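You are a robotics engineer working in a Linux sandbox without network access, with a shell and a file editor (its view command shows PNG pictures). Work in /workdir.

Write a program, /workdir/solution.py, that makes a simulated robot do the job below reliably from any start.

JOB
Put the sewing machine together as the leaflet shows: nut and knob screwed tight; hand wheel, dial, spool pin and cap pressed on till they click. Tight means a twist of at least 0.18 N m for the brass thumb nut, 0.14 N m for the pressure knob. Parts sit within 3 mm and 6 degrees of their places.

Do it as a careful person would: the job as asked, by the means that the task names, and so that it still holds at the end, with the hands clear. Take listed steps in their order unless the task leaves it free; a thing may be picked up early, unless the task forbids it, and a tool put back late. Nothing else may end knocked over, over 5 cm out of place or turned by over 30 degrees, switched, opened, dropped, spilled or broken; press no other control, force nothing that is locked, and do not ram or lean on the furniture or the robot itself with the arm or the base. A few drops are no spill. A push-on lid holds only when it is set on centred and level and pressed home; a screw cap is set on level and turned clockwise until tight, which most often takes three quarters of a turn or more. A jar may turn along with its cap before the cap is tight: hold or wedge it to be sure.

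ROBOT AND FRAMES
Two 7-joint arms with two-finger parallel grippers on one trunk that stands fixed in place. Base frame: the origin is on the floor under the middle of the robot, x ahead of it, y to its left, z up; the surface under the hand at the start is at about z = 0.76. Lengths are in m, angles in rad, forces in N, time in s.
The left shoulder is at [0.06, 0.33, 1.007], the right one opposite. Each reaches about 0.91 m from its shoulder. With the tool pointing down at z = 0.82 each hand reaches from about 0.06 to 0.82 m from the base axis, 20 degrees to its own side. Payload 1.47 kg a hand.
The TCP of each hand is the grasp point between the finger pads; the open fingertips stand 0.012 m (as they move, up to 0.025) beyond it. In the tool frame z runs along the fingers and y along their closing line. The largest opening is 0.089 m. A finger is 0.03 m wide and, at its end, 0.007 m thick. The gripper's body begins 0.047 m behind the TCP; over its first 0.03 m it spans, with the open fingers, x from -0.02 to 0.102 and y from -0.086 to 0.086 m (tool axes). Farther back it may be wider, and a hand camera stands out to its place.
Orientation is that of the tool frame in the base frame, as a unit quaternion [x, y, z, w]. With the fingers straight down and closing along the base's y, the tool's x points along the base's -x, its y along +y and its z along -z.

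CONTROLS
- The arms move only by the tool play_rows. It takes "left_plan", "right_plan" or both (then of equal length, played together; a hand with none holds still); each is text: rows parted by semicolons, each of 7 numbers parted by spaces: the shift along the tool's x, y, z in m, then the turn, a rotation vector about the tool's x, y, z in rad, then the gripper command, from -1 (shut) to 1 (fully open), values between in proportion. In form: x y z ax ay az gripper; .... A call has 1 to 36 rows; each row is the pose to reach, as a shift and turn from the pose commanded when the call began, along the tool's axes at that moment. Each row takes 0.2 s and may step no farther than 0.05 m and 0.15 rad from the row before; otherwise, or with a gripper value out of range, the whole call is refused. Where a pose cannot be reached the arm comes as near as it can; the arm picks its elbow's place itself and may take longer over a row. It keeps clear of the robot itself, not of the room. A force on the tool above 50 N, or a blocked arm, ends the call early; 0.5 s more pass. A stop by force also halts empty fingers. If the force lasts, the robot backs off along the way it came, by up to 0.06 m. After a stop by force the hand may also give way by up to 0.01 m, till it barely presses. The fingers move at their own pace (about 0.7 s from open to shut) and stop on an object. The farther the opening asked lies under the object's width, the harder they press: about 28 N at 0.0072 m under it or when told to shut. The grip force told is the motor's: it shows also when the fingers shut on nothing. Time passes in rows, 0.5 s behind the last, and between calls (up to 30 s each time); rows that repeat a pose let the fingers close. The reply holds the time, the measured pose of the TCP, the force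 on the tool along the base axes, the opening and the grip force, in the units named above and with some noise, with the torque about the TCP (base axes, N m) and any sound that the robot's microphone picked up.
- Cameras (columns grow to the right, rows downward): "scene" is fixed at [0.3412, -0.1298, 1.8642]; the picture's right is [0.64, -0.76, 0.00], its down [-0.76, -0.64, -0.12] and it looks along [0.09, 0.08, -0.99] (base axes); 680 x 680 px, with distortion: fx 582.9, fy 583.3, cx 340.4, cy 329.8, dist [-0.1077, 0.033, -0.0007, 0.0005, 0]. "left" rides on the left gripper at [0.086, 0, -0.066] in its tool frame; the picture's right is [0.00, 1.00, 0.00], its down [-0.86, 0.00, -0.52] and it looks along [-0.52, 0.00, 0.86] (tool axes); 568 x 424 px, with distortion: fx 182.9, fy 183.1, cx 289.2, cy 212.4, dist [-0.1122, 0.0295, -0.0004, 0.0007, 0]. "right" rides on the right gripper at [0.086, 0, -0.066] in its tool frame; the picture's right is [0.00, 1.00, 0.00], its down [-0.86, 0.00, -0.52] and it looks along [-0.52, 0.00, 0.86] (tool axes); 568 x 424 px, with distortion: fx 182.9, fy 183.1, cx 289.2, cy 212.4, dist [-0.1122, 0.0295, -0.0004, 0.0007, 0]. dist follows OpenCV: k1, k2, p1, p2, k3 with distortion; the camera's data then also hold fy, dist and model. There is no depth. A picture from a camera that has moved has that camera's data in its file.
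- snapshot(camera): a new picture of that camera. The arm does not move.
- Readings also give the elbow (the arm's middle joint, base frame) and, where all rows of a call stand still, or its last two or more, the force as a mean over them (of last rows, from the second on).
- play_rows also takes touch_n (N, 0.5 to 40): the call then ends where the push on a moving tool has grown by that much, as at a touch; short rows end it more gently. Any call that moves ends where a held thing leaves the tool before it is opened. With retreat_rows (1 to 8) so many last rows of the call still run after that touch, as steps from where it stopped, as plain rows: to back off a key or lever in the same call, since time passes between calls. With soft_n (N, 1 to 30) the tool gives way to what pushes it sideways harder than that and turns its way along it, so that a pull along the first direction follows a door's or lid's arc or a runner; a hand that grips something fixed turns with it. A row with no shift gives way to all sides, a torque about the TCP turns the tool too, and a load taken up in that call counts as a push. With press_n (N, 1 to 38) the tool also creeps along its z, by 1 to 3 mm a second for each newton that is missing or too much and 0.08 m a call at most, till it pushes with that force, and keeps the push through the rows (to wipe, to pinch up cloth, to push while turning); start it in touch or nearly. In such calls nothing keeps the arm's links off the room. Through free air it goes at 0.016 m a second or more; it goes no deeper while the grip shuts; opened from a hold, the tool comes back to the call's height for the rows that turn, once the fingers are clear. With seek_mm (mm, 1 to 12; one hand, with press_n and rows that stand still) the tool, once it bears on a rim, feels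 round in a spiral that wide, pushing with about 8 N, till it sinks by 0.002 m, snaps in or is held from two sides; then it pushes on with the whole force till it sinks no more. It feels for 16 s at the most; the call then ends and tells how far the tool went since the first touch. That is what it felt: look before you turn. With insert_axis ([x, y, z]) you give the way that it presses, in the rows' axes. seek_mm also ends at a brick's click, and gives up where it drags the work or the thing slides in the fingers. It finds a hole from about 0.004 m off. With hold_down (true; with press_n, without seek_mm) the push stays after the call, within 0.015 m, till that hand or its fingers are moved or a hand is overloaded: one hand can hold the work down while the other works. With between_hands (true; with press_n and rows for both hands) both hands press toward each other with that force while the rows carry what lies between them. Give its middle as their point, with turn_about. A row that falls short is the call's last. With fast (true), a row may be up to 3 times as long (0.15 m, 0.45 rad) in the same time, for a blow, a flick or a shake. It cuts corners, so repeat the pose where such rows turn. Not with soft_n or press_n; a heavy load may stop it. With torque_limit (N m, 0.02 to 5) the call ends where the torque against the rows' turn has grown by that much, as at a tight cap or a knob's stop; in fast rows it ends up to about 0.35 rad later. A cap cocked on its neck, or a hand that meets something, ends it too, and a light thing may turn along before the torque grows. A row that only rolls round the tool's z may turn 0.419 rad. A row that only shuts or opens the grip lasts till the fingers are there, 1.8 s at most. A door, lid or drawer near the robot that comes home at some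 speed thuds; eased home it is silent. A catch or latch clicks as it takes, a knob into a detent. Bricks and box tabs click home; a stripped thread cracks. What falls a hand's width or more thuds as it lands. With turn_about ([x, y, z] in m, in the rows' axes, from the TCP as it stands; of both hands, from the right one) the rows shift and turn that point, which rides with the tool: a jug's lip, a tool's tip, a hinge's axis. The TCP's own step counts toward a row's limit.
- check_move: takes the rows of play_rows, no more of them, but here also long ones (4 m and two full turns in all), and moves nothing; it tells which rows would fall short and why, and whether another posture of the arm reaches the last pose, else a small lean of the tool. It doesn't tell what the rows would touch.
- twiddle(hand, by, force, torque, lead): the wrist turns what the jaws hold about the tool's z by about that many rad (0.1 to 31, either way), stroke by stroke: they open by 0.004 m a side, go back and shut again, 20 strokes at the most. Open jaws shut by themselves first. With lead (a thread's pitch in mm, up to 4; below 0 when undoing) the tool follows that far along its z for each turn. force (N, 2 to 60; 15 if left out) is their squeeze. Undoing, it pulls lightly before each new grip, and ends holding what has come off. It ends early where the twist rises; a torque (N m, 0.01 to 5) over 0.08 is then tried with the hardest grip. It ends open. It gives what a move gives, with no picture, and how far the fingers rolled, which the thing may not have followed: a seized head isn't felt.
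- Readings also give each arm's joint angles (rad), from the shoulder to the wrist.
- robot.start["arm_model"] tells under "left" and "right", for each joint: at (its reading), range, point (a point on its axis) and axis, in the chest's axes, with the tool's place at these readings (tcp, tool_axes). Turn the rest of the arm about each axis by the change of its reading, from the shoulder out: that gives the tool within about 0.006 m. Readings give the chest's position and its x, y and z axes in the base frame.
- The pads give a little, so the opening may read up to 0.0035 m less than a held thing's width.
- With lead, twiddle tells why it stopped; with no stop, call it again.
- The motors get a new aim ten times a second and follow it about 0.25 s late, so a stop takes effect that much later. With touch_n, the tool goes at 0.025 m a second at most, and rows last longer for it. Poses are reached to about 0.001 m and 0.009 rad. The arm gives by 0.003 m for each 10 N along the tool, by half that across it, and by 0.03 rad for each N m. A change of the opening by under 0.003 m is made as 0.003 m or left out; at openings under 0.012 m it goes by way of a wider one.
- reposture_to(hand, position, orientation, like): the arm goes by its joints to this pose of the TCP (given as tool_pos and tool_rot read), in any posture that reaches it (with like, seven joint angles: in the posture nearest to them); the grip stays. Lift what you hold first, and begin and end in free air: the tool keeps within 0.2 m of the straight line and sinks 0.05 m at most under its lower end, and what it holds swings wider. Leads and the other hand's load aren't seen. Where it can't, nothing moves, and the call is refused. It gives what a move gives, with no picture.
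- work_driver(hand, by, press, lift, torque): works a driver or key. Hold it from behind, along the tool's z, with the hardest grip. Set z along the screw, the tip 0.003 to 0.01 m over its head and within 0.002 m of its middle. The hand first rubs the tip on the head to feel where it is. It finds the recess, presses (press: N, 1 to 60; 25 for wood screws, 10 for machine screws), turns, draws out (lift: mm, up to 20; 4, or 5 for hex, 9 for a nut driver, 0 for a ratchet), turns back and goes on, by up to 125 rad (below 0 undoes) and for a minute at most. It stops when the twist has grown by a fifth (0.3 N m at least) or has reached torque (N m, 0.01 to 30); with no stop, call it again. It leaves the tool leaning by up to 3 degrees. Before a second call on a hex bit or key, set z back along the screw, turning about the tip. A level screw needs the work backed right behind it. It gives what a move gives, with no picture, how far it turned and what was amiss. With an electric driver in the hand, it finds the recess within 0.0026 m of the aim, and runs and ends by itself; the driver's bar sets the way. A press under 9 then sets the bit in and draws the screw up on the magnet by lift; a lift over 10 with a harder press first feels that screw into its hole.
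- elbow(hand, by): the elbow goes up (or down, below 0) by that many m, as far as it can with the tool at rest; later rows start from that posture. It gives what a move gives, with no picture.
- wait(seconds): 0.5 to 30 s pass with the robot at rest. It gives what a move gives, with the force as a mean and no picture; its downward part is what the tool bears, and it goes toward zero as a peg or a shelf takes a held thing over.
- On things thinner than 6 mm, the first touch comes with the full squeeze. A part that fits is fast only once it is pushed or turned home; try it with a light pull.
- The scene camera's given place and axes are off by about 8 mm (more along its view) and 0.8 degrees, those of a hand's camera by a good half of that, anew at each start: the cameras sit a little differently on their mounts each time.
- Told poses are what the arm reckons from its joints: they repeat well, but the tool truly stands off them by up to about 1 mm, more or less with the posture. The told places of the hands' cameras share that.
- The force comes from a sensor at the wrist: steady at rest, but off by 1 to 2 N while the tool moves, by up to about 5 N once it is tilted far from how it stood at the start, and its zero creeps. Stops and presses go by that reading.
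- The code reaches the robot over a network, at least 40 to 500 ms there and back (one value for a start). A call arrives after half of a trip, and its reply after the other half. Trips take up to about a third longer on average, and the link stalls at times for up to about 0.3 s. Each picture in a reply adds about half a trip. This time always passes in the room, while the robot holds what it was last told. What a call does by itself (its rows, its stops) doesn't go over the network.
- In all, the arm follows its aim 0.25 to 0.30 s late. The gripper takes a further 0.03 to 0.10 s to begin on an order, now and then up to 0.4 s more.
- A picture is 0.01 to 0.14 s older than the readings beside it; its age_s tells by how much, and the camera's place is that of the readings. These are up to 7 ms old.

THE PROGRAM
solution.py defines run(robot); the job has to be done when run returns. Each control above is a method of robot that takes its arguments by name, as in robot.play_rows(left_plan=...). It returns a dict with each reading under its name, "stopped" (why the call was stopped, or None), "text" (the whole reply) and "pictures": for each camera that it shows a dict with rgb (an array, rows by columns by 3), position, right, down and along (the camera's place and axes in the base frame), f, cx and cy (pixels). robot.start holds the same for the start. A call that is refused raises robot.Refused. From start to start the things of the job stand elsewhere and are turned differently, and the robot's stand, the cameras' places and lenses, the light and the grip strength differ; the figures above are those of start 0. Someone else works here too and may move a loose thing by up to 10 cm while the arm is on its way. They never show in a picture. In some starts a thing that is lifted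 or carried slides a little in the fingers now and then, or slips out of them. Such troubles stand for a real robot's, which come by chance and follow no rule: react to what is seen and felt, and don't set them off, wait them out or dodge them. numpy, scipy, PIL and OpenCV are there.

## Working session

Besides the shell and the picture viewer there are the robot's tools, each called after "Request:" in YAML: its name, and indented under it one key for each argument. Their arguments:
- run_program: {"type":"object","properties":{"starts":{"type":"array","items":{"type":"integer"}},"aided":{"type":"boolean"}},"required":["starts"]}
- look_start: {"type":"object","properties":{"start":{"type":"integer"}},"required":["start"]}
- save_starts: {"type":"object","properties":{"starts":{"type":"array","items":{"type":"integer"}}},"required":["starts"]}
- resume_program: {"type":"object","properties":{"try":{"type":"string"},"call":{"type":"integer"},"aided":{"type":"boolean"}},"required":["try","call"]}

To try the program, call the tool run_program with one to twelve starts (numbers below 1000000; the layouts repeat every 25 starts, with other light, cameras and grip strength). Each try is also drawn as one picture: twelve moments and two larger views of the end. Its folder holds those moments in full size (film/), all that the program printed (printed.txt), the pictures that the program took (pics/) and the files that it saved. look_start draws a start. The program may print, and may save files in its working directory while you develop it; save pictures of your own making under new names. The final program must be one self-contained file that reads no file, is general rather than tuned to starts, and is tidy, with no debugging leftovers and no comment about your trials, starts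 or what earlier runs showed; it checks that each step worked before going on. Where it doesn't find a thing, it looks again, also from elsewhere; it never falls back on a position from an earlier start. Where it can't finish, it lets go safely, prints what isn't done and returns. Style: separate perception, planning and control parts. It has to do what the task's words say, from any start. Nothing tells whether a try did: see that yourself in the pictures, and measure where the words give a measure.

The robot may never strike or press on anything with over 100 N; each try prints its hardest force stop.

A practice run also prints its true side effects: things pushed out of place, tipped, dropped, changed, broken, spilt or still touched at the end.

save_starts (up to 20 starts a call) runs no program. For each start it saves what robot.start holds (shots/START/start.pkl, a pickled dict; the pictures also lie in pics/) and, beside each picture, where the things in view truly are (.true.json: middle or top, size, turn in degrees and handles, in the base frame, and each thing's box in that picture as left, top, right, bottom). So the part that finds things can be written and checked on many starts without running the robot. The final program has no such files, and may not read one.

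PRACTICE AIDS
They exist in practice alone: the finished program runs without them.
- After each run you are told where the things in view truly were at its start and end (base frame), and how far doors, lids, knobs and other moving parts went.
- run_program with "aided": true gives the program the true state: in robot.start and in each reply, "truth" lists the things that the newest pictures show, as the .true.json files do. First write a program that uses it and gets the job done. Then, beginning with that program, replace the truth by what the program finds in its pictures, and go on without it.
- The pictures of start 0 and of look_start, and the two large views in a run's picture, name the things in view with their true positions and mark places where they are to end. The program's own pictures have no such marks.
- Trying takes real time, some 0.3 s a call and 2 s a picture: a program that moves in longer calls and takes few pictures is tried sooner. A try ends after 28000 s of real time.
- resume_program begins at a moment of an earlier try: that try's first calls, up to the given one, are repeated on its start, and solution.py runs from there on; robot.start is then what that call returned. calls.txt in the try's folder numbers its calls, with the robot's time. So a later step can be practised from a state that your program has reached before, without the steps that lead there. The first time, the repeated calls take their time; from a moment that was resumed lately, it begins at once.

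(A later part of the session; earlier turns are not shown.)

```bash
cd /workdir/dev; cat p2_fit.py
```

```text
# =============================================================================
# 2. Perception
# =============================================================================

# Each paint: its hue as log(red/green) and log(blue/green), the spread of both, and the least
# and greatest brightness that it shows, all relative to the bed's cream top.
PAINTS = {
    "cream": (0.02, -0.02, 0.07, 0.09, 0.35, 1.8),
    "white": (-0.01, 0.07, 0.07, 0.08, 0.45, 2.2),
    "steel": (-0.02, 0.08, 0.11, 0.13, 0.28, 2.4),
    "black": (-0.03, 0.09, 0.12, 0.13, 0.0, 0.38),
    "hole": (0.05, 0.0, 0.3, 0.4, 0.0, 0.3),
    "wood": (0.27, -0.3, 0.1, 0.15, 0.25, 0.75),
    "brass": (0.22, -0.85, 0.12, 0.22, 0.25, 1.5),
    "teal": (-0.75, 0.08, 0.3, 0.1, 0.2, 1.0),
    "green": (-0.8, -0.57, 0.25, 0.15, 0.2, 0.8),
    "pink": (0.72, 0.38, 0.25, 0.15, 0.18, 1.2),
    "red": (1.15, -0.07, 0.35, 0.18, 0.2, 1.0),
}
DIRECTIONS = 8


class Camera:
    """What is learnt about a camera: how it truly sits on its mount, how the frame in which its
    poses are told lies in the common one, and the colour that it gives the bed."""

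    def __init__(self):
        self.mount = np.eye(4)
        self.base = np.eye(4)
        self.white = None


class View:
    """One picture with its camera, and the solids that stood in its way."""

    def __init__(self, picture, camera, blockers=Solids()):
        axes = nearest_rotation(np.c_[picture["right"], picture["down"], picture["along"]])
        self.told = frame(picture["position"], axes)
        self.camera = camera
        self.blockers = blockers.at(camera.base @ self.told @ inverse(LENS))
        self.focal = np.array([picture["f"], picture.get("fy", picture["f"])])
        self.centre = np.array([picture["cx"], picture["cy"]])
        self.lens = np.array(picture.get("dist", np.zeros(5)), float)
        self.rgb = np.asarray(picture["rgb"])

    @property
    def pose(self):
        return self.camera.base @ self.told @ self.camera.mount

    @property
    def eye(self):
        return self.pose[:3, 3]

    def maps(self):
        """The smoothed picture and its slopes along columns and rows."""
        smooth = cv2.GaussianBlur(self.rgb.astype(np.float32), (0, 0), 0.6)
        return smooth, cv2.Scharr(smooth, -1, 1, 0) / 32, cv2.Scharr(smooth, -1, 0, 1) / 32

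    @functools.lru_cache(maxsize=8)
    def layers(self):
        """How well each pixel suits an edge of each direction, then each paint (0 to 1)."""
        smooth, slope_x, slope_y = self.maps()
        xx, xy, yy = (dot(a, b) for a, b in ((slope_x, slope_x), (slope_x, slope_y), (slope_y, slope_y)))
        brightness, layers = smooth.mean(-1), []
        for c, s, _ in (heading(math.pi * i / DIRECTIONS).tolist() for i in range(DIRECTIONS)):
            across = np.maximum(c * c * xx + 2 * c * s * xy + s * s * yy, 0)
            layers.append(edge_strength(np.sqrt(across), np.sqrt(np.abs(xx + yy - across)), brightness))
        white = self.camera.white
        if white is None:
            white = np.percentile(smooth[::4, ::4], 97, axis=(0, 1))
        tone = tones(smooth, white)
        return np.array(layers + [paint_match(tone, paint) for paint in PAINTS], np.float32)

    def window(self, spot, radius, grain):
        """The piece of the picture round a spot, with pixels no finer than the grain there."""
        scale = min(1.0, np.linalg.norm(spot - self.eye) / self.focal[0] / grain)
        box, size = self.project(spot + radius * grid(*[[-1, 1]] * 3)), np.array(self.rgb.shape[1::-1])
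        low = np.clip(box.min(0) - 4 / scale, 0, size - 40).astype(int)
        high = np.clip(box.max(0) + 4 / scale, low + 40, size).astype(int)
        piece = copy.copy(self)
        piece.rgb = cv2.resize(self.rgb[low[1]:high[1], low[0]:high[0]], None, fx=scale, fy=scale,
                               interpolation=cv2.INTER_AREA)
        piece.focal, piece.centre = self.focal * scale, (self.centre - low + 0.5) * scale - 0.5
        return piece

    def project(self, points):
        p = carry(inverse(self.pose), points)
        depth = np.maximum(p[..., 2], 0.2 * np.linalg.norm(p, axis=-1))
        x, y = p[..., 0] / depth, p[..., 1] / depth
        k1, k2, p1, p2, k3 = self.lens
        r = x * x + y * y
        radial = 1 + r * (k1 + r * (k2 + r * k3))
        return self.centre + self.focal * np.stack([x * radial + 2 * p1 * x * y + p2 * (r + 2 * x * x),
                                                    y * radial + 2 * p2 * x * y + p1 * (r + 2 * y * y)], -1)

    def inside(self, pixels, border=4):
        height, width = self.rgb.shape[:2]
        return ((pixels[..., 0] > border) & (pixels[..., 0] < width - 1 - border)
                & (pixels[..., 1] > border) & (pixels[..., 1] < height - 1 - border))

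    def sees(self, points, solids):
        return self.inside(self.project(points)) & ~(solids + self.blockers).hide(points, self.eye)


def tones(rgb, white):
    """Hue (two numbers) and brightness of colours, on a log scale relative to the white."""
    red, green, blue = np.moveaxis(np.log(rgb / np.float32(white) + np.float32(0.04)), -1, 0)
    return red - green, blue - green, np.maximum(np.maximum(red, green), blue)


def paint_match(tone, paint):
    red, blue, red_spread, blue_spread, darkest, brightest = PAINTS[paint]
    light = tone[2] - np.clip(tone[2], math.log(darkest + 0.04), math.log(brightest + 0.04))
    miss = ((tone[0] - red) / red_spread) ** 2 + ((tone[1] - blue) / blue_spread) ** 2 + (light / 0.15) ** 2
    return 1 / (1 + (miss / 4) ** 2)


def sample(image, pixels, method=cv2.INTER_LINEAR):
    grid = pixels.reshape(len(pixels), -1, 2).astype(np.float32)
    values = cv2.remap(image, grid, None, method, borderMode=cv2.BORDER_REPLICATE)
    return values.reshape(pixels.shape[:-1] + image.shape[2:])


def edge_strength(across, along, brightness):
    """How surely a slope across a line, against that along it, is an edge (0 to 1)."""
    power = np.maximum(across ** 2 - 1.5 * along ** 2, 0)
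    return power / (power + (1.6 + 0.022 * brightness) ** 2)


class Trace:
    """The edges of a shape that one view shows, and the picture's edges next to each sample."""

    def __init__(self, shape, pose, view, others, reach=None):
        self.view = view
        points, weight = shape.outline(carry(inverse(pose), view.eye))
        index = np.flatnonzero(weight > 0)
        self.index = index[view.sees(carry(pose, points[index]), shape.solids.at(pose) + others)]
        self.points = points[self.index]
        self.pixels = view.project(carry(pose, self.points))
        edges = shape.edges[self.index]
        run = view.project(carry(pose, self.points + edges[:, 3:6] * edges[:, 14:15])) - self.pixels
        self.weight = weight[self.index] * np.minimum(np.linalg.norm(run, axis=1), 3.0)
        self.tangent = unit(run)
        self.normal = self.tangent[:, ::-1] * [1, -1]
        if reach and len(self.index):
            self._probe(reach)

    def _probe(self, reach):
        offsets = np.arange(-reach - 0.5, reach + 0.6, 0.5)
        line = self.pixels[:, None] + offsets[:, None] * self.normal[:, None]
        spots = line[:, :, None] + np.array([-0.7, 0.7])[:, None] * self.tangent[:, None, None]
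        smooth, slope_x, slope_y = self.view.maps()
        gx, gy = (sample(slope, spots, cv2.INTER_CUBIC).mean(2) for slope in (slope_x, slope_y))
        nx, ny = self.normal.T[:, :, None, None]
        across = np.linalg.norm(gx * nx + gy * ny, axis=-1)
        along = np.linalg.norm(gx * ny - gy * nx, axis=-1)
        before, here, after = across[:, :-2], across[:, 1:-1], across[:, 2:]
        peak = (here >= before) & (here > after)
        self.offsets = offsets[1:-1] + peak * 0.25 * (before - after) / (before - 2 * here + after - 1e-6)
        dominance = here / (ndimage.maximum_filter1d(across, 11, axis=1)[:, 1:-1] + 1e-6)
        self.strength = (peak * np.minimum(1, 2.5 * dominance) ** 2
                         * edge_strength(across, along, sample(smooth, line).mean(-1))[:, 1:-1])

    def misses(self, pixels, spread):
        """For samples now at these pixels: the way to the likeliest edge, and its support."""
        gap = self.offsets - dot(pixels - self.pixels, self.normal)[:, None]
        support = self.strength * np.exp(-0.5 * (gap / spread) ** 2)
        best = support.argmax(1)[:, None]
        return np.take_along_axis(gap, best, 1)[:, 0], np.take_along_axis(support, best, 1)[:, 0]

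    def slopes(self, pose, with_mount=False):
        """Where the samples are, and how far each moves along its normal as the pose (and the
        camera's mount) is nudged."""
        points = carry(pose, self.points)
        moved = self.view.project(points[:, None] + np.r_[np.eye(3), [np.zeros(3)]] * 1e-5)
        push = dot(moved[:, :3] - moved[:, 3:], self.normal[:, None]) / 1e-5
        slopes = np.c_[push, np.cross(points - pose[:3, 3], push)]
        if with_mount:
            axes = self.view.pose[:3, :3]
            slopes = np.c_[slopes, -push @ axes, -np.cross(points - self.view.eye, push) @ axes]
        return moved[:, 3], slopes


def traces_of(shape, pose, views, others, reach):
    traces = (Trace(shape, pose, view, others, reach) for view in views)
    return [trace for trace in traces if len(trace.index) > 3]


EDGE_NOISE = 0.9


def slack(shift, turn_, axes=np.eye(3)):
    """The stiffness of a pose that may stray by so many millimetres along the axes, and so many
    degrees about them."""
    scaled = np.kron(np.eye(2), axes) / np.r_[np.broadcast_to(shift, 3) * MM, np.broadcast_to(turn_, 3) * DEG]
    return scaled @ scaled.T


MOUNT_SLACK = slack((5, 5, 9), 0.6)


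def fit_pose(shape, pose, views, stray, others=Solids(), spreads=(2.5, 1.2, 0.7), prior=None,
             camera=None):
    """The pose near the given one that lays the shape's edges on those of the pictures, straying
    little from the prior.  Where the views' camera is given, its mount is fitted as well."""
    prior = pose if prior is None else prior
    stiffness = linalg.block_diag(stray, MOUNT_SLACK) if camera else stray
    for spread in spreads:
        traces = traces_of(shape, pose, views, others, math.ceil(2.2 * spread + 0.5))
        for narrowing in (1.0, 0.85, 0.7):
            back = difference(prior, pose)
            if camera:
                back = np.r_[back, difference(np.eye(4), camera.mount)]
            matrix, pull = stiffness.copy(), stiffness @ back
            for trace in traces:
                pixels, slopes = trace.slopes(pose, bool(camera))
                gap, support = trace.misses(pixels, spread * narrowing)
                weight = trace.weight * support / EDGE_NOISE ** 2
                matrix += slopes.T @ (slopes * weight[:, None])
                pull += slopes.T @ (weight * gap)
            step = np.linalg.solve(matrix, pull)
            pose = nudged(pose, step[:6])
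            if camera:
                camera.mount = camera.mount @ nudged(np.eye(4), step[6:])
    return pose


def visible_skin(shape, pose, view, others, most=80):
    """Some of the skin samples that a view shows, their layers, and the pixels that each stands for."""
    eye = carry(inverse(pose), view.eye)
    sight = eye - shape.skin[:, :3]
    facing = dot(unit(sight), shape.skin[:, 3:6])
    index = np.flatnonzero(facing > 0.2)
    share = min(1, most / max(len(index), 1))
    index = index[np.arange(len(index)) * 0.618 % 1 <= share]
    index = index[view.sees(carry(pose, shape.skin[index, :3]), shape.solids.at(pose) + others)]
    area = facing[index] * shape.skin[index, 6] * view.focal[0] ** 2 / dot(sight[index], sight[index])
    layers = [DIRECTIONS + list(PAINTS).index(paint) for paint in shape.paints[index]]
    return shape.skin[index, :3], np.array(layers, int), area / share


def look_up(view, points, layers):
    """The values of those layers of the view at the points; 0.4, for no news, outside of it."""
    pixels = view.project(points)
    inside = view.inside(pixels, 0)
    pixels = (pixels * inside[..., None] + 0.5).astype(int)
    return np.where(inside, view.layers()[layers, pixels[..., 1], pixels[..., 0]], 0.4)


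SKIN_WEIGHT = 0.15


def sweep(shape, pose, shifts, views, others=Solids(), edges=True):
    """The evidence for the shape at the pose with each of the shifts."""
    evidence = np.zeros(len(shifts))
    for view in views:
        points, layers, weights = visible_skin(shape, pose, view, others, 60 if edges else 200)
        weights = weights * SKIN_WEIGHT
        if edges:
            trace = Trace(shape, pose, view, others)
            keep = slice(None, None, 1 + len(trace.points) // 90)
            angles = np.arctan2(trace.normal[keep, 1], trace.normal[keep, 0])
            points = np.r_[points, trace.points[keep]]
            layers = np.r_[layers, np.round(angles / math.pi * DIRECTIONS).astype(int) % DIRECTIONS]
            weights = np.r_[weights, trace.weight[keep] * keep.step]
        evidence += (look_up(view, carry(pose, points) + shifts[:, None], layers) - 0.4) @ weights
    return evidence


class Match:
    """How well the pictures bear out a shape at a pose."""

    def __init__(self, shape, pose, views, others=Solids()):
        self.pose = pose
        found = length = painted = area = 1e-9
        for trace in traces_of(shape, pose, views, others, 2):
            found += trace.weight @ trace.misses(trace.pixels, 0.7)[1]
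            length += trace.weight.sum()
            points, layers, areas = visible_skin(shape, pose, trace.view, others)
            painted += look_up(trace.view, carry(pose, points), layers) @ areas
            area += areas.sum()
        self.length = length
        self.edges, self.paint = found / (length + 1), painted / (area + 1)
        self.evidence = found - 0.4 * length + SKIN_WEIGHT * (painted - 0.4 * area)
        self.grade = 0.65 * (found + 10) / (length + 40) + 0.35 * self.paint


def find_kit(world, views):
    """Where the kit roughly lies, by the colours of the board, the bed and the racked arm."""
    arm = world.parts["machine arm"]
    shape = Shape(10).joined(world.board, np.eye(4)).joined(world.bed, np.eye(4)).joined(arm.shape, arm.rack)
    up = np.flatnonzero(shape.skin[:, 5] > 0.9)
    chosen = np.concatenate([np.random.default_rng(0).choice(up[shape.paints[up] == paint], count)
                             for paint, count in (("cream", 50), ("hole", 15), ("teal", 35), ("wood", 40))])
    points = shape.skin[chosen, :3]
    layers = np.array([DIRECTIONS + list(PAINTS).index(paint) for paint in shape.paints[chosen]])
    centre, yaw = np.array([0.52, 0, TABLE_HEIGHT + BOARD_THICKNESS]), 0.0
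    for reach, step, swing, pace in ((0.3, 0.02, 180, 10), (0.03, 0.005, 8, 2)):
        places = centre + grid(np.arange(-reach, reach + MM, step), np.arange(-reach, reach + MM, step), [0])
        yaws = yaw + np.arange(-swing, swing + 1, pace) * DEG
        scores = np.array([sum(look_up(view, places[:, None] + points @ turn(Z * angle).T, layers).mean(1)
                               for view in views) / len(views) for angle in yaws])
        best = np.unravel_index(scores.argmax(), scores.shape)
        yaw, centre = yaws[best[0]], places[best[1]]
    return frame(centre, turn(Z * yaw)), scores.max()


def measure_white(world, views):
    """The colour that a camera gives the bed's top."""
    top = world.bed.skin[(world.bed.paints == "cream") & (world.bed.skin[:, 5] > 0.9), :3]
    points = carry(world.kit, top)
    colours = [sample(view.maps()[0], view.project(points))[view.sees(points, world.solids())] for view in views]
    return np.percentile(np.concatenate(colours), 70, axis=0)


def fit_mount(shape, pose, views, spot, others):
    """Finds a shape in each of a hand's pictures by itself, then the camera's mount and the
    shape's pose on which they all agree at the spot."""
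    camera = views[0].camera
    shifts = grid(*[np.arange(-26, 27, 2) * MM] * 2, np.arange(-20, 21, 4) * MM)
    effects, misses = [], []
    for view in views:
        best = shifts[sweep(shape, pose, shifts, [view], others).argmax()]
        seen = carry(fit_pose(shape, shifted(pose, best), [view], slack(3, 1), others), spot)
        axes = view.pose[:3, :3]
        effects.append(np.c_[np.eye(3), -axes, -np.cross(axes.T, seen - view.eye).T])
        misses.append(seen - carry(pose, spot))
    effects, misses, trust = np.array(effects), np.array(misses), np.full(len(views), MM ** -2)
    for _ in range(8):
        matrix = linalg.block_diag(np.eye(3) / 0.01 ** 2, MOUNT_SLACK) + np.einsum("n,nki,nkj->ij", trust, effects, effects)
        step = np.linalg.solve(matrix, np.einsum("n,nki,nk->i", trust, effects, misses))
        trust = 1 / (MM ** 2 + np.sum(np.square(effects @ step - misses), 1) / 2)
    camera.mount = camera.mount @ nudged(np.eye(4), step[3:])
    return fit_pose(shape, shifted(pose, step[:3]), views, slack(5, (0.1, 0.1, 2)), others,
                    (3, 2, 1.2, 0.8), camera=camera)


def attitudes(part, upright):
    """The ways in which a part may lie: on its seat, or else leaning or fallen over."""
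    pace = np.clip(2.5 * MM / part.radius, 5 * DEG, 15 * DEG)
    sweep_ = 2 * math.pi / len(part.spins)
    yaws = [0.0] if part.round else np.arange(0, sweep_ - 0.01, pace if upright else 1.5 * pace)
    if upright:
        return [turn(Z * yaw) for yaw in yaws]
    if part.radius > 0.04:
        leans = [(12, 4), (180, 1)] if not part.round else [(90, 36), (180, 1)]
    elif part.round:
        leans = [(16, 6), (32, 10), (50, 14), (70, 16), (90, 20)] + [(125, 12), (155, 6), (180, 1)] * (not part.flips)
    else:
        leans = [(22, 6), (45, 8), (180, 1)]
    turns = [turn(heading(2 * math.pi * i / count) * lean * DEG) @ turn(Z * yaw)
             for lean, count in leans for i in range(count) for yaw in yaws]
    if not part.round and part.radius < 0.04:
        turns += [turn(Z * yaw) @ turn(side * math.pi / 2) for yaw in np.arange(0, 2 * math.pi, pace) for side in (X, Y)]
    return turns


def best_views(views, spot, solids, count):
    """The views that show a spot best: near ones, from different sides."""
    around = spot + 0.012 * np.array([X, Y, Z, -X, -Y])
    costs = np.array([math.log(np.linalg.norm(view.eye - spot)) + 3 * (1 - view.sees(around, solids).mean())
                      for view in views])
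    sides, chosen = unit([view.eye - spot for view in views]), []
    while len(chosen) < count and costs.min() < 0.6:
        chosen.append(views[costs.argmin()])
        costs += 0.6 * np.exp(-np.sum(np.square(sides - sides[costs.argmin()]), 1) / 0.15)
        costs[views.index(chosen[-1])] = np.inf
    return chosen


def settle(part, pose, views, others, stray=None, spreads=(2.0, 1.2, 0.7)):
    """Fits the part near a pose and tells how well it matches."""
    stray = slack(4, 8) if stray is None else stray
    return Match(part.shape, fit_pose(part.shape, pose, views, stray, others, spreads), views, others)


def levelled(part, match, views, others):
    """A part that seems to stand nearly level is taken as level, if that fits about as well."""
    pose = match.pose @ part.flip if part.flips and match.pose[2, 2] < 0 else match.pose
    if angle_between(pose[:3, 2], Z) > 9 * DEG or part.radius > 0.07:
        return match
    axes = turn_between(pose[:3, 2], Z) @ pose[:3, :3]
    level = settle(part, frame(carry(pose, part.middle) - axes @ part.middle, axes), views, others,
                   slack(3, (0.02, 0.02, 5)), (1.2, 0.7))
    return level if level.evidence > match.evidence - 0.05 * match.length else match


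def recognise(part, spot, floors, views, others, upright):
    """The best match of the part with its middle near the spot and its underside between the floors."""
    step = np.clip(part.radius / 11, 1.5 * MM, 5 * MM)
    pieces = [view.window(spot, part.radius + 8 * step, 0.7 * step) for view in views]
    shifts = grid(*[np.arange(-6, 7) * step] * 2, np.arange(0, np.ptp(floors) + 2 * MM, max(step, 3 * MM)))
    options = []
    for axes in attitudes(part, upright):
        pose = frame(np.r_[(spot - axes @ part.middle)[:2], min(floors) - (part.hull @ axes[2]).min()], axes)
        evidence = sweep(part.shape, pose, shifts, pieces, others)
        options.append((evidence.max(), shifted(pose, shifts[evidence.argmax()])))
    options.sort(key=lambda option: -option[0])
    rough = [fit_pose(part.shape, pose, pieces, slack(4, 8), others, (1.5, 1.0)) for _, pose in options[:4]]
    best = max((settle(part, pose, views, others) for pose in rough), key=lambda match: match.evidence)
    return levelled(part, best, views, others)


def follow_part(part, pose, views, others, reach=4.5 * MM):
    """The best match of a part that lies about as it did, up to the reach away."""
    pieces = [view.window(carry(pose, part.middle), part.radius + 2 * reach, reach / 4) for view in views]
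    shifts = grid(*[np.linspace(-reach, reach, 7)] * 3)
    start = shifted(pose, shifts[sweep(part.shape, pose, shifts, pieces, others).argmax()])
    return max((settle(part, guess, views, others) for guess in (pose, start)), key=lambda match: match.evidence)


SURE, LIKELY, PLAUSIBLE = 0.68, 0.62, 0.56


def identify(world, part, spot, views, kinds=(True, False)):
    """The best match of a part that lies loose near the spot, upright (True) or not (False)."""
    others = world.solids(part.name).near(spot, 0.3)
    views = best_views(views, spot, others, 4)
    floors = world.floor(spot + grid(*[np.linspace(-1, 1, 7) * 0.8 * part.radius] * 2, [0]))
    floors = floors[np.abs(floors - np.median(floors)) < 0.02] if part.radius < 0.04 else floors[floors < spot[2]]
    matches = [Match(part.shape, frame(spot), [])]
    for upright in kinds if views and len(floors) else ():
        match = recognise(part, spot, floors, views, others, upright)
        matches += [match] * bool(world.allows(part, match.pose))
        if matches[-1].grade > SURE:
            break
    return max(matches, key=lambda match: match.grade)


class Chart:
    """Pictures merged into one flat map of the table, to tell where a part is worth looking for."""

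    CELL = 3 * MM

    def __init__(self, world, views, solids):
        xs, ys = np.arange(-0.24, 0.35, self.CELL), np.arange(-0.54, 0.54, self.CELL)
        places = carry(world.kit, grid(xs, ys, [0]))
        places[:, 2] = world.floor(places) + 10 * MM
        self.places = places.reshape(len(xs), len(ys), 3)
        coarse, colours, weights = self.places[1::3, 1::3], 0.0, 1e-3
        for view in views:
            seen = view.sees(coarse.reshape(-1, 3), solids).reshape(coarse.shape[:2])
            seen = cv2.resize(np.float32(seen), self.places.shape[1::-1]) > 0.9
            sight = self.places - view.eye
            weight = (seen * sight[..., 2] ** 4 / dot(sight, sight) ** 5)[..., None]
            colours += weight * sample(view.maps()[0], view.project(self.places)) / view.camera.white
            weights += weight
        self.seen = weights[..., 0] > 20
        tone = np.array(tones(colours / weights, 1.0), np.float32)
        self.paints = {paint: paint_match(tone, paint) for paint in PAINTS}
        self.tone = tone / np.float32([0.2, 0.2, 0.45])[:, None, None]
        outside = np.maximum(np.abs(grid(xs, ys)) - [0.17, 0.34], 0).max(1)
        on_bed = places[:, 2] > world.kit[2, 3] + 0.025
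        self.likely = (1 / (1 + (outside / 0.15) ** 2) - 0.3 * on_bed).reshape(self.seen.shape) * (xs > -0.21)[:, None]

    def _at(self, layers, offset):
        return np.roll(layers, tuple(-np.round(offset[:2] / self.CELL).astype(int)), (-2, -1))

    def _contrast(self, inside, outside, inner, outer):
        """For each pair of offsets and each place, how unlike the two are there (0 to 1)."""
        power = np.array([np.where(self._at(self.seen, b), np.square(self._at(inside, a) - self._at(outside, b)).sum(0), 0.7)
                          for a, b in zip(inner, outer)])
        return power / (1 + power)

    def _small(self, part, match, rays):
        def blurred(layers):
            return ndimage.gaussian_filter(layers, 4 * MM / self.CELL, axes=(-2, -1))
        tone = blurred(self.tone)
        mottle = np.sqrt(np.maximum(blurred(np.square(self.tone)) - np.square(tone), 0).sum(0, keepdims=True))
        features = np.r_[tone, 1.5 * mottle]
        contrast = self._contrast(features, features, 0 * rays, (part.radius + 8 * MM) * rays)
        across = np.maximum(*np.split(contrast, 2)).min(0)
        return blurred(np.sqrt(across * contrast.mean(0)) * np.sqrt(blurred(match)))

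    def _large(self, part, match, rays):
        half = np.ptp(part.hull, axis=0) / 2 * [1, 1, 0]
        rim = rays / np.abs(rays).max(1, keepdims=True)
        scores = []
        for yaw in np.arange(0, 180, 7.5) * DEG:
            inner, outer = ((rim * half + np.trunc(rim * 1.01) * step) @ turn(Z * yaw) for step in (-6 * MM, 6 * MM))
            contrast = np.exp(np.log(0.05 + self._contrast(self.tone, self.tone, inner, outer)).mean(0))
            scores.append(contrast * np.mean([self._at(match, offset) for offset in inner], 0))
        return np.max(scores, 0)

    def spots(self, part, known, count):
        """The likeliest places of the part's middle, away from the known solids."""
        areas, paints = part.shape.skin[:, 6], part.shape.paints
        match = self.seen * np.max([self.paints[paint] for paint in set(paints)
                                    if areas[paints == paint].sum() > 0.25 * areas.sum()], 0)
        rays = np.array([heading(angle) for angle in np.arange(16) * math.pi / 8])
        score = (self._small if part.round or part.radius < 0.04 else self._large)(part, match, rays) * self.likely
        peaks = (score == ndimage.maximum_filter(score, round(1.6 * part.radius / self.CELL))) & (score > 0.1)
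        spots, scores = self.places[peaks], score[peaks]
        scores[known.clearance(spots) < 4 * MM] = 0
        order = np.argsort(-scores)[:min(count, (scores > 0).sum())]
        return spots[order], scores[order]


def candidates(world, part, chart, views, kinds, count, least):
    """Matches of the part at so many of its likeliest spots, best first."""
    matches = []
    for spot in chart.spots(part, world.part_solids(part.name), count)[0]:
        matches.append(identify(world, part, spot, views, kinds))
        if matches[-1].grade > LIKELY:
            break
    return sorted((match for match in matches if match.grade > least), key=lambda match: -match.grade)
```

```bash
cd /workdir/dev; cat p3_plan.py
```

```text
# =============================================================================
# 3. Planning
# =============================================================================

DOWN = np.diag([-1.0, 1.0, -1.0])


def pointing_down(yaw=0.0, pitch=0.0):
    return turn(Z * yaw) @ DOWN @ turn(Y * pitch)


def excess(value, limit, scale):
    return np.square(np.maximum(value - limit, 0) / scale)


class Kinematics:
    """One arm's joints.  All methods work on many postures at once."""

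    FREE = [0, 1, 3, 4, 5, 6]
    FULL_STRETCH = 0.643

    def __init__(self, start, side):
        model = start["arm_model"][side]
        chest = frame(start["chest position"], nearest_rotation(np.transpose(start["chest axes"])))
        self.zero, self.limits = np.array(model["at"]), np.array(model["range"])
        self.points = carry(chest, np.array(model["point"]))
        self.axes = unit(model["axis"]) @ chest[:3, :3].T
        self.tool = chest @ frame(model["tcp"], nearest_rotation(np.transpose(model["tool_axes"])))
        self.shoulder = self.points[1]

    def forward(self, joints):
        """Tool poses, and a point and the direction of each joint's axis."""
        poses = np.tile(np.eye(4), (len(joints), 1, 1))
        points, axes = np.zeros((2, len(joints), 7, 3))
        for i, (point, axis) in enumerate(zip(self.points, self.axes)):
            points[:, i] = poses[:, :3, :3] @ point + poses[:, :3, 3]
            axes[:, i] = poses[:, :3, :3] @ axis
            skew = np.zeros((4, 4))
            skew[:3, :3] = np.cross(np.eye(3), axis)
            skew[:3, 3] = -np.cross(axis, point)
            angle = (joints[:, i] - self.zero[i])[:, None, None]
            poses = poses @ (np.eye(4) + np.sin(angle) * skew + (1 - np.cos(angle)) * (skew @ skew))
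        return poses @ self.tool, points, axes

    def solve(self, poses):
        """Elbow-up postures for the tool poses, and how awkward each is (inf: out of reach)."""
        joints = np.tile([0, -0.2, 0, 1.8, 0, 1.2, 0], (len(poses), 1))
        away = poses[:, :3, 3] - 0.2 * poses[:, :3, 2] - self.shoulder
        joints[:, 0] = np.arctan2(away[:, 1], away[:, 0]) * np.sign(self.axes[0, 2])
        tools, _, axes = self.forward(joints)
        sense = dot(axes[:, 6], tools[:, :3, 2])
        twist = tools[:, :3, :3].transpose(0, 2, 1) @ poses[:, :3, :3]
        joints[:, 6] = sense * np.arctan2(twist[:, 1, 0] - twist[:, 0, 1], twist[:, 0, 0] + twist[:, 1, 1])
        for _ in range(24):
            tools, points, axes = self.forward(joints)
            swing = np.cross(tools[:, :3, :3], poses[:, :3, :3], axis=1).sum(-1) / 2
            miss = np.c_[poses[:, :3, 3] - tools[:, :3, 3], 0.3 * swing]
            effect = np.concatenate([np.cross(axes, tools[:, None, :3, 3] - points), 0.3 * axes], 2)[:, self.FREE]
            step = np.linalg.solve(effect @ effect.transpose(0, 2, 1) + 2e-4 * np.eye(6), effect @ miss[..., None])[..., 0]
            joints[:, self.FREE] += step / np.maximum(1, np.abs(step).max(1, keepdims=True) / 0.4)
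            joints[:, 6] = (joints[:, 6] + math.pi) % (2 * math.pi) - math.pi
        stretch = np.linalg.norm(points[:, 5] - self.shoulder, axis=1)
        spare = np.minimum(joints - self.limits[:, 0], self.limits[:, 1] - joints)
        strain = (excess(stretch, 0.58, 0.035) + excess(-spare[:, 6], -0.7, 0.3) + excess(-spare[:, 3], -0.3, 0.2)
                  + np.square(joints[:, 4] / 1.2) + excess(-np.abs(joints[:, 5]), -0.4, 0.3))
        reached = (np.linalg.norm(miss, axis=1) < MM) & (spare.min(1) > 0.04) & (stretch < self.FULL_STRETCH)
        return joints, np.where(reached, strain, np.inf)

    def forearm_room(self, joints, solids):
        """The least gap between the solids and the wrist or forearm in these postures."""
        _, points, _ = self.forward(joints)
        elbow, wrist = points[:, 3], points[:, 5]
        line = wrist + np.linspace(0, 1, 7)[:, None, None] * (elbow - wrist)
        return solids.clearance(np.concatenate([*line, points[:, 6]])).min() - 0.075


def room(solids, tool, width, load=None):
    """The least gap between the solids and the hand at this opening, or the points that it carries."""
    points, margins = gripper_points(round(width / MM))
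    solids = solids.near(carry(tool, np.array([0.02, 0, -0.08])), 0.19) if load is None else solids
    gap = (solids.clearance(carry(tool, points)) - margins).min()
    return gap if load is None else min(gap, solids.clearance(carry(tool, load)).min())


def raised(pose, height):
    return shifted(pose, Z * max(height - pose[2, 3], 0))


def line_between(a, b, step=0.012):
    gap = difference(b, a)
    count = math.ceil(max(np.linalg.norm(gap[:3]), 0.2 * np.linalg.norm(gap[3:])) / step + 1e-6)
    return [between(a, b, (i + 1) / count) for i in range(count)]


def swing_between(kinematics, a, joints_a, b, joints_b):
    """The tool's poses and the postures as the joints run evenly from one posture to another."""
    count = max(2, math.ceil(np.abs(joints_b - joints_a).max() / 0.025))
    shares = np.linspace(0, 1, count + 1)
    joints = joints_a + shares[:, None] * (joints_b - joints_a)
    tools = kinematics.forward(joints)[0]
    first, last = difference(a, tools[0]), difference(b, tools[-1])
    return [nudged(tool, first + share * (last - first)) for tool, share in zip(tools, shares)][1:], joints


def plan_route(hand, goal, solids):
    """Legs of a clear way from where the hand is to the goal: up, across and down.  None if
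    there is no such way."""
    start, kinematics, width = hand.aim, hand.kinematics, hand.width
    load = None if hand.load is None else carry(hand.grip, hand.load.hull[::1 + len(hand.load.hull) // 500])
    wanted = min(0.015, 0.75 * min(room(solids, end, width, load) for end in (start, goal)))
    lowest = min(start[2, 3], goal[2, 3])
    heights = np.unique(np.r_[lowest + np.arange(0, 0.42, 0.03), start[2, 3], goal[2, 3]])
    ends = [np.array([raised(end, height) for height in heights[heights >= end[2, 3]]]) for end in (start, goal)]
    (joints_a, strain_a), (joints_b, strain_b) = (kinematics.solve(poses) for poses in ends)
    joints_a[0], strain_a[0] = hand.joints, 0.0
    joints_a[:, 6] += 2 * math.pi * np.round((hand.joints[6] - joints_a[:, 6]) / (2 * math.pi))
    for poses, strain in zip(ends, (strain_a, strain_b)):
        strain[np.cumsum(np.isinf(strain)) > 0] = np.inf
    pairs = [(i, j) for i in np.flatnonzero(np.isfinite(strain_a)) for j in np.flatnonzero(np.isfinite(strain_b))]

    def detour(pair):
        a, b = ends[0][pair[0]][2, 3], ends[1][pair[1]][2, 3]
        return a + b + 0.9 * abs(a - b)

    def clear(poses, gap):
        order = np.argsort(np.arange(len(poses)) * 0.618 % 1)
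        return all(room(solids, poses[i], width, load) > gap for i in order)

    for i, j in sorted(pairs, key=detour):
        a, b = ends[0][i], ends[1][j]
        across, joints = swing_between(kinematics, a, joints_a[i], b, joints_b[j])
        near = np.linalg.norm(a[:3, 3] - b[:3, 3]) < 0.03
        if clear(across, wanted if near or i == 0 or j == 0 else max(wanted, 0.012)):
            up, down = line_between(start, a), line_between(b, goal)
            if clear(up + down, min(wanted, 0.002)) and kinematics.forearm_room(joints[::4], hand.reachable(solids)) > 0:
                return [leg for leg, used in ((up, i > 0), (across, True), (down, j > 0)) if used]
    return None


def viewpoints(hand, target, solids, distances, earlier=(), yaws=None, hiders=None):
    """Tool poses from which the hand's camera sees the target, best first: near, easy to get
    to, and from other sides than the earlier eyes."""
    sides = [Z] + [math.cos(lean) * Z + math.sin(lean) * heading(angle)
                   for lean in (20 * DEG, 38 * DEG, 55 * DEG) for angle in np.arange(12) * 30 * DEG]
    yaws = np.arange(16) * 22.5 * DEG if yaws is None else yaws
    turns = np.array([pointing_down(yaw, pitch * DEG) for yaw in yaws for pitch in (-18, 0, 18)])
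    eyes = target + np.concatenate([distance * np.array(sides) for distance in distances])
    hidden = (solids if hiders is None else hiders).hide(eyes, target)
    eyes = eyes[hidden == hidden.all()]
    eye, axes = (values[index] for values, index in zip((eyes, turns), grid(range(len(eyes)), range(len(turns))).T))
    ray = np.einsum("nji,nj->ni", axes @ LENS[:3, :3], target - eye)
    across, down = ray[:, 0] / np.maximum(ray[:, 2], MM), ray[:, 1] / np.maximum(ray[:, 2], MM)
    cost = (2 * np.log(np.linalg.norm(ray, axis=1) / distances[0]) / math.log(1.5) + across ** 2
            + 2 * (down + 0.25) ** 2 + 0.3 * (axes[:, 2, 2] > -0.99))
    for other in earlier:
        cost += 4 * np.exp(-np.sum(np.square(unit(eye - target) - unit(other - target)), 1) / 0.3)
    tools = np.tile(np.eye(4), (len(eye), 1, 1))
    tools[:, :3, :3], tools[:, :3, 3] = axes, eye - axes @ LENS[:3, 3]
    cost += np.where((np.abs(across) < 0.8) & (down > -0.75) & (down < 0.1), 0, np.inf)
    order = np.argsort(cost)[:np.isfinite(cost).sum()]
    for batch in np.split(order, range(400, len(order), 400)):
        joints, strain = hand.kinematics.solve(tools[batch])
        total = cost[batch] + strain + 0.4 * np.abs(joints - hand.joints).max(1)
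        for i in np.argsort(total)[:np.isfinite(total).sum()]:
            if room(solids, tools[batch[i]], hand.width) > 0.012:
                yield tools[batch[i]]


def way_out(tool):
    """The direction nearest to straight up in which open fingers slide off what is between them."""
    return unit(Z - tool[2, 1] * tool[:3, 1])


@functools.lru_cache(maxsize=None)
def holds_of(part):
    """The ways to hold a part: the tool's poses in its frame, their widths, and their costs."""
    rows = []
    for grip in part.grips:
        balance = carry(inverse(grip.frame), part.balance)
        for yaw, pitch in grid([0] if part.round else [0, math.pi], np.arange(-180, 180, 7.5) * DEG):
            axes = pointing_down(yaw, pitch)
            x, _, z = (grip.patch @ axes).T
            middle = np.clip(balance @ axes[:, 0], x.min() - 4 * MM, x.max() + 4 * MM)
            for centre, tip in grid(middle + MM * np.array([0, 4, -4, 8, -8, 12, -12, 17, -17, 26, -26]),
                                    z.min() + MM * np.array([2, 2.6, 3.2, 4, 5, 6, 7.5, 9, 11, 14, 18, 24, 30, 38])):
                touch = (np.clip((14.5 * MM - np.abs(x - centre)) / (2 * MM), 0, 1)
                         * np.clip((tip - z) / (1.5 * MM), 0, 1) * (z > tip - 37 * MM))
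                if touch.max() < 1:
                    continue
                mean = np.array([touch @ x, 0, touch @ z]) / touch.sum()
                span = math.sqrt(12 * (touch @ ((x - mean[0]) ** 2 + (z - mean[2]) ** 2)) / touch.sum())
                lever = np.linalg.norm((axes @ mean - balance)[:2]) if part.radius > 0.05 else 0.0
                cost = ((5 * MM / (span + 0.5 * MM)) ** 2 + ((mean[0] - centre) / (12 * MM)) ** 2
                        + (lever / (18 * MM)) ** 2 + (2 * MM / (tip - mean[2])) ** 2
                        + 0.4 * (abs(math.sin(2 * pitch)) > 0.01))
                if cost < 5:
                    origin = axes @ [centre, 0, tip - finger_reach(grip.width)]
                    rows.append((grip.frame @ frame(origin, axes), grip.width, cost))
    return [np.array(column) for column in zip(*rows)]


def crowding(gap):
    return np.where(gap > 0.3 * MM, np.square(1.2 * MM / np.maximum(gap, 0.3 * MM)), np.inf)


class Station:
    """A place where a part is taken or let go, with all the poses in which it is the same there.

    spare: how far each finger stands off the part when open; stroke: the way that the part
    travels straight there, seen from the station.
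    """

    STEEPEST = 68 * DEG

    def __init__(self, part, poses, solids, spare, stroke, penalties=0.0):
        self.part, self.poses, self.spare, self.stroke = part, poses, spare, stroke
        self.solids = solids.near(poses[0][:3, 3], 0.4)
        holds, self.widths, _ = holds_of(part)
        self.tools = poses[None] @ holds[:, None]
        lean = np.arccos(np.clip(-self.tools[..., 2, 2], -1, 1))
        self.rough = np.where(lean < self.STEEPEST, np.square(lean / (32 * DEG)), np.inf) + penalties
        self.exact = {}

    def narrow(self, wanted):
        """Rules out the holds that aren't wanted, and those with a fingertip in something."""
        self.rough[~wanted] = np.inf
        hold, turn_ = np.nonzero(np.isfinite(self.rough))
        tools, gaps = self.tools[hold, turn_], np.ones(len(hold))
        tips = np.array([finger_reach(width) for width in self.widths])[hold]
        near = self.solids.near(carry(self.poses[0], self.part.middle), self.part.radius + 0.03)
        for x, side, out in grid([-15 * MM, 0, 15 * MM], [-1, 1], [0, self.spare + 7 * MM]):
            corner = np.c_[np.full(len(hold), x), side * (self.widths[hold] / 2 + out), tips, np.ones(len(hold))]
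            gaps = np.minimum(gaps, near.clearance((tools @ corner[..., None])[:, :3, 0]))
        self.tip_cost = np.full(self.rough.shape, np.inf)
        self.tip_cost[hold, turn_] = crowding(gaps)
        return np.isfinite(self.tip_cost).any(1)

    def strains(self, hand, wanted):
        """How awkward each pose is for a hand."""
        strains = np.full(self.rough.shape, np.inf)
        index = np.nonzero(np.isfinite(self.tip_cost) & wanted[:, None])
        tools = self.tools[index]
        if len(tools):
            keys = np.c_[np.round(tools[:, :3, 3] / 0.025), np.round(tools[:, :3, :2] * 5).reshape(-1, 6)]
            _, first, kind = np.unique(keys, axis=0, return_index=True, return_inverse=True)
            ends = np.r_[tools[first], frame(self.stroke) @ tools[first]]
            strains[index] = hand.kinematics.solve(ends)[1].reshape(2, -1).max(0)[kind.ravel()]
        return strains

    def gap(self, hold, turn_, spare=None):
        tool, width = self.tools[hold, turn_], self.widths[hold]
        opening = min(width + 2 * (spare or self.spare), FULL_OPENING)
        stands = [(tool, opening), (tool, width), (shifted(tool, self.stroke / 2), width),
                  (shifted(tool, way_out(tool) * 0.015), opening), (shifted(tool, self.stroke), width)]
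        gap = 1.0
        for pose, opening in stands:
            gap = min(gap, room(self.solids, pose, opening)) if gap > 0 else gap
        return gap

    def best(self, hand, hold, strains, limit):
        """The cost and the number of the best pose for this hold, if it costs under the limit."""
        base = self.rough[hold] + strains[hold]
        bounds, best = base + self.tip_cost[hold], (limit, None)
        for turn_ in np.argsort(bounds):
            if bounds[turn_] >= best[0]:
                break
            if (hold, turn_) not in self.exact:
                self.exact[hold, turn_] = max(crowding(self.gap(hold, turn_)), self.tip_cost[hold, turn_])
            cost, tool = base[turn_] + self.exact[hold, turn_], self.tools[hold, turn_]
            if cost < best[0] and hand.can_reach([tool, shifted(tool, self.stroke)], self.solids):
                best = (cost, turn_)
        return best

    def opening(self, hold, turn_, most):
        """The widest opening, up to that much on each side, that leaves room."""
        needed = min(self.gap(hold, turn_), 2.5 * MM) - 0.1 * MM
        spares = [spare for spare in np.arange(most, self.spare, -MM) if self.gap(hold, turn_, spare) > needed]
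        return min(self.widths[hold] + 2 * max(spares, default=self.spare), FULL_OPENING)


class Transfer:
    """A planned move of a part: the hand, its hold, and the part's poses at both ends."""

    def __init__(self, hand, hold, cost, source, source_turn, target, target_turn):
        self.hand, self.cost = hand, cost
        self.hold, self.width = holds_of(source.part)[0][hold], source.widths[hold]
        self.start, self.end = source.poses[source_turn], target.poses[target_turn]
        self.lift = source.stroke
        self.take_opening = source.opening(hold, source_turn, 7 * MM)
        self.leave_opening = target.opening(hold, target_turn, 5 * MM)


def plan_transfer(part, source, target, hands, coaxial=False, shunned=()):
    """The best way to take the part from one station to the other; None if there is none.
    coaxial: the tool has to stand on the part's axis.  shunned: tool poses that came to nothing."""
    holds, widths, costs = holds_of(part)
    wanted = np.isfinite(source.rough).any(1) & np.isfinite(target.rough).any(1)
    if coaxial:
        wanted &= (holds[:, 2, 2] < -0.9999) & (np.abs(holds[:, 0, 3]) < 0.3 * MM)
    for station in (source, target):
        for tool in shunned:
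            station.rough += 6 * (np.abs(station.tools - tool).max((2, 3)) < 0.3)
        wanted &= station.narrow(wanted)
    if coaxial:
        wanted &= (target.tip_cost < 1).all(1)
    options = []
    for hand, surcharge in hands:
        strains = [station.strains(hand, wanted) for station in (source, target)]
        bounds = [(station.rough + station.tip_cost + strain).min(1) for station, strain in zip((source, target), strains)]
        totals = costs + surcharge + bounds[0] + bounds[1]
        options += [(totals[hold], hand, hold, costs[hold] + surcharge, bounds[1][hold], strains)
                    for hold in np.flatnonzero(np.isfinite(totals))]
    least, choice = 45.0, None
    for bound, hand, hold, cost, target_bound, strains in sorted(options, key=lambda option: option[0]):
        if bound > least - 0.15:
            break
        own_gap = room(part.shape.solids, holds[hold], widths[hold] + 4 * MM)
        if own_gap < 0.9 * MM:
            continue
        taking, source_turn = source.best(hand, hold, strains[0], least - cost - target_bound)
        if source_turn is not None:
            leaving, target_turn = target.best(hand, hold, strains[1], least - cost - taking)
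            if target_turn is not None:
                least = cost + taking + leaving
                choice = (hand, hold, least, source, source_turn, target, target_turn)
    return choice and Transfer(*choice)


def same_poses(part, pose):
    """All poses in which the part would lie as it does in this one."""
    poses = pose @ part.spins
    return np.r_[poses, poses @ part.flip] if part.flips else poses


def tidy_pose(part, pose):
    """The same pose; for a round part, spun so that its y is level and its better end is up."""
    if part.flips and pose[2, 2] < -0.01:
        pose = pose @ part.flip
    if not part.round:
        return pose
    axis = pose[:3, 2]
    level = unit(np.cross(Z, axis)) if abs(axis[2]) < 0.998 else unit(Y - axis[1] * axis)
    return frame(pose[:3, 3], np.c_[np.cross(level, axis), level, axis])


def lift_of(world, part):
    """The straight stroke that frees a part: out of its rack or seat if it is in one, else up."""
    for home in (None if part.rack is None else world.kit @ part.rack, world.goal(part)):
        if home is not None and home[2, 2] > 0.9 and part.pose[2, 2] > 0.95:
            offset = carry(inverse(home), part.pose[:3, 3])
            if np.linalg.norm(offset[:2]) < 6 * MM and -0.01 < offset[2] < part.depth:
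                sunk = part.depth if home[2, 3] > world.kit[2, 3] + 0.012 else 0.01
                return home[:3, 2] * (sunk - offset[2] + 0.02)
    return Z * 0.035


def source_station(world, part):
    return Station(part, same_poses(part, tidy_pose(part, part.pose)), world.solids(part.name), 2.5 * MM,
                   lift_of(world, part))


def seat_station(world, part):
    seat = world.goal(part)
    return Station(part, same_poses(part, seat), world.solids(part.name), 5 * MM if part.twist else 1.5 * MM,
                   seat[:3, 2] * (part.depth + 0.012))


def free_spot(world, part, hands):
    """A clear place on the board that the hands reach easily."""
    spots = carry(world.kit, grid(np.arange(-0.13, 0.1, 0.01), np.arange(-0.3, 0.301, 0.01), [0]))
    solids = world.solids(part.name)
    solids = solids.subset(solids.poses[:, 2, 3] > world.kit[2, 3] - 0.01)
    gap = np.min([solids.clearance(spots + Z * height) - 0.5 * height for height in (0.004, 0.04, 0.1)], 0) - part.radius
    reach = np.max([np.linalg.norm((spots - hand.kinematics.shoulder)[:, :2], axis=1) for hand in hands], 0)
    return spots[np.argmin(excess(-gap, -0.04, 0.01) + excess(np.abs(reach - 0.42), 0.05, 0.08))]


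def rest_station(world, part, spot, on_side=False):
    """The poses in which a part can be put down on the spot so that it comes to stand upright
    (or to lie on its side); it may be let go leaning, if it then falls the right way."""
    size = np.ptp(part.hull, axis=0)
    tipping = math.atan2(size[:2].min(), size[2])
    leans = [lean * DEG for lean in (12, 24, 36) if lean * DEG < tipping - 18 * DEG]
    about = [Y, -Y] if part.round else [Y, -Y, X, -X]
    tilts = [axis * math.pi / 2 for axis in about] if on_side else [0 * Y] + [axis * lean for axis in about for lean in leans]
    poses, penalties = [], []
    for tilt in tilts:
        for yaw in np.arange(12) * 30 * DEG:
            axes = turn(Z * yaw) @ turn(tilt)
            poses.append(frame(np.r_[(spot - axes @ part.middle)[:2], spot[2] - (part.hull @ axes[2]).min()], axes))
            penalties.append(0.0 if on_side else np.square(np.linalg.norm(tilt) / (20 * DEG)))
    poses, penalties = np.array(poses), np.array(penalties)
    if part.flips:
        poses, penalties = np.r_[poses, poses @ part.flip], np.r_[penalties, penalties]
    return Station(part, poses, world.solids(part.name), 2.5 * MM, Z * 0.03, penalties)
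```

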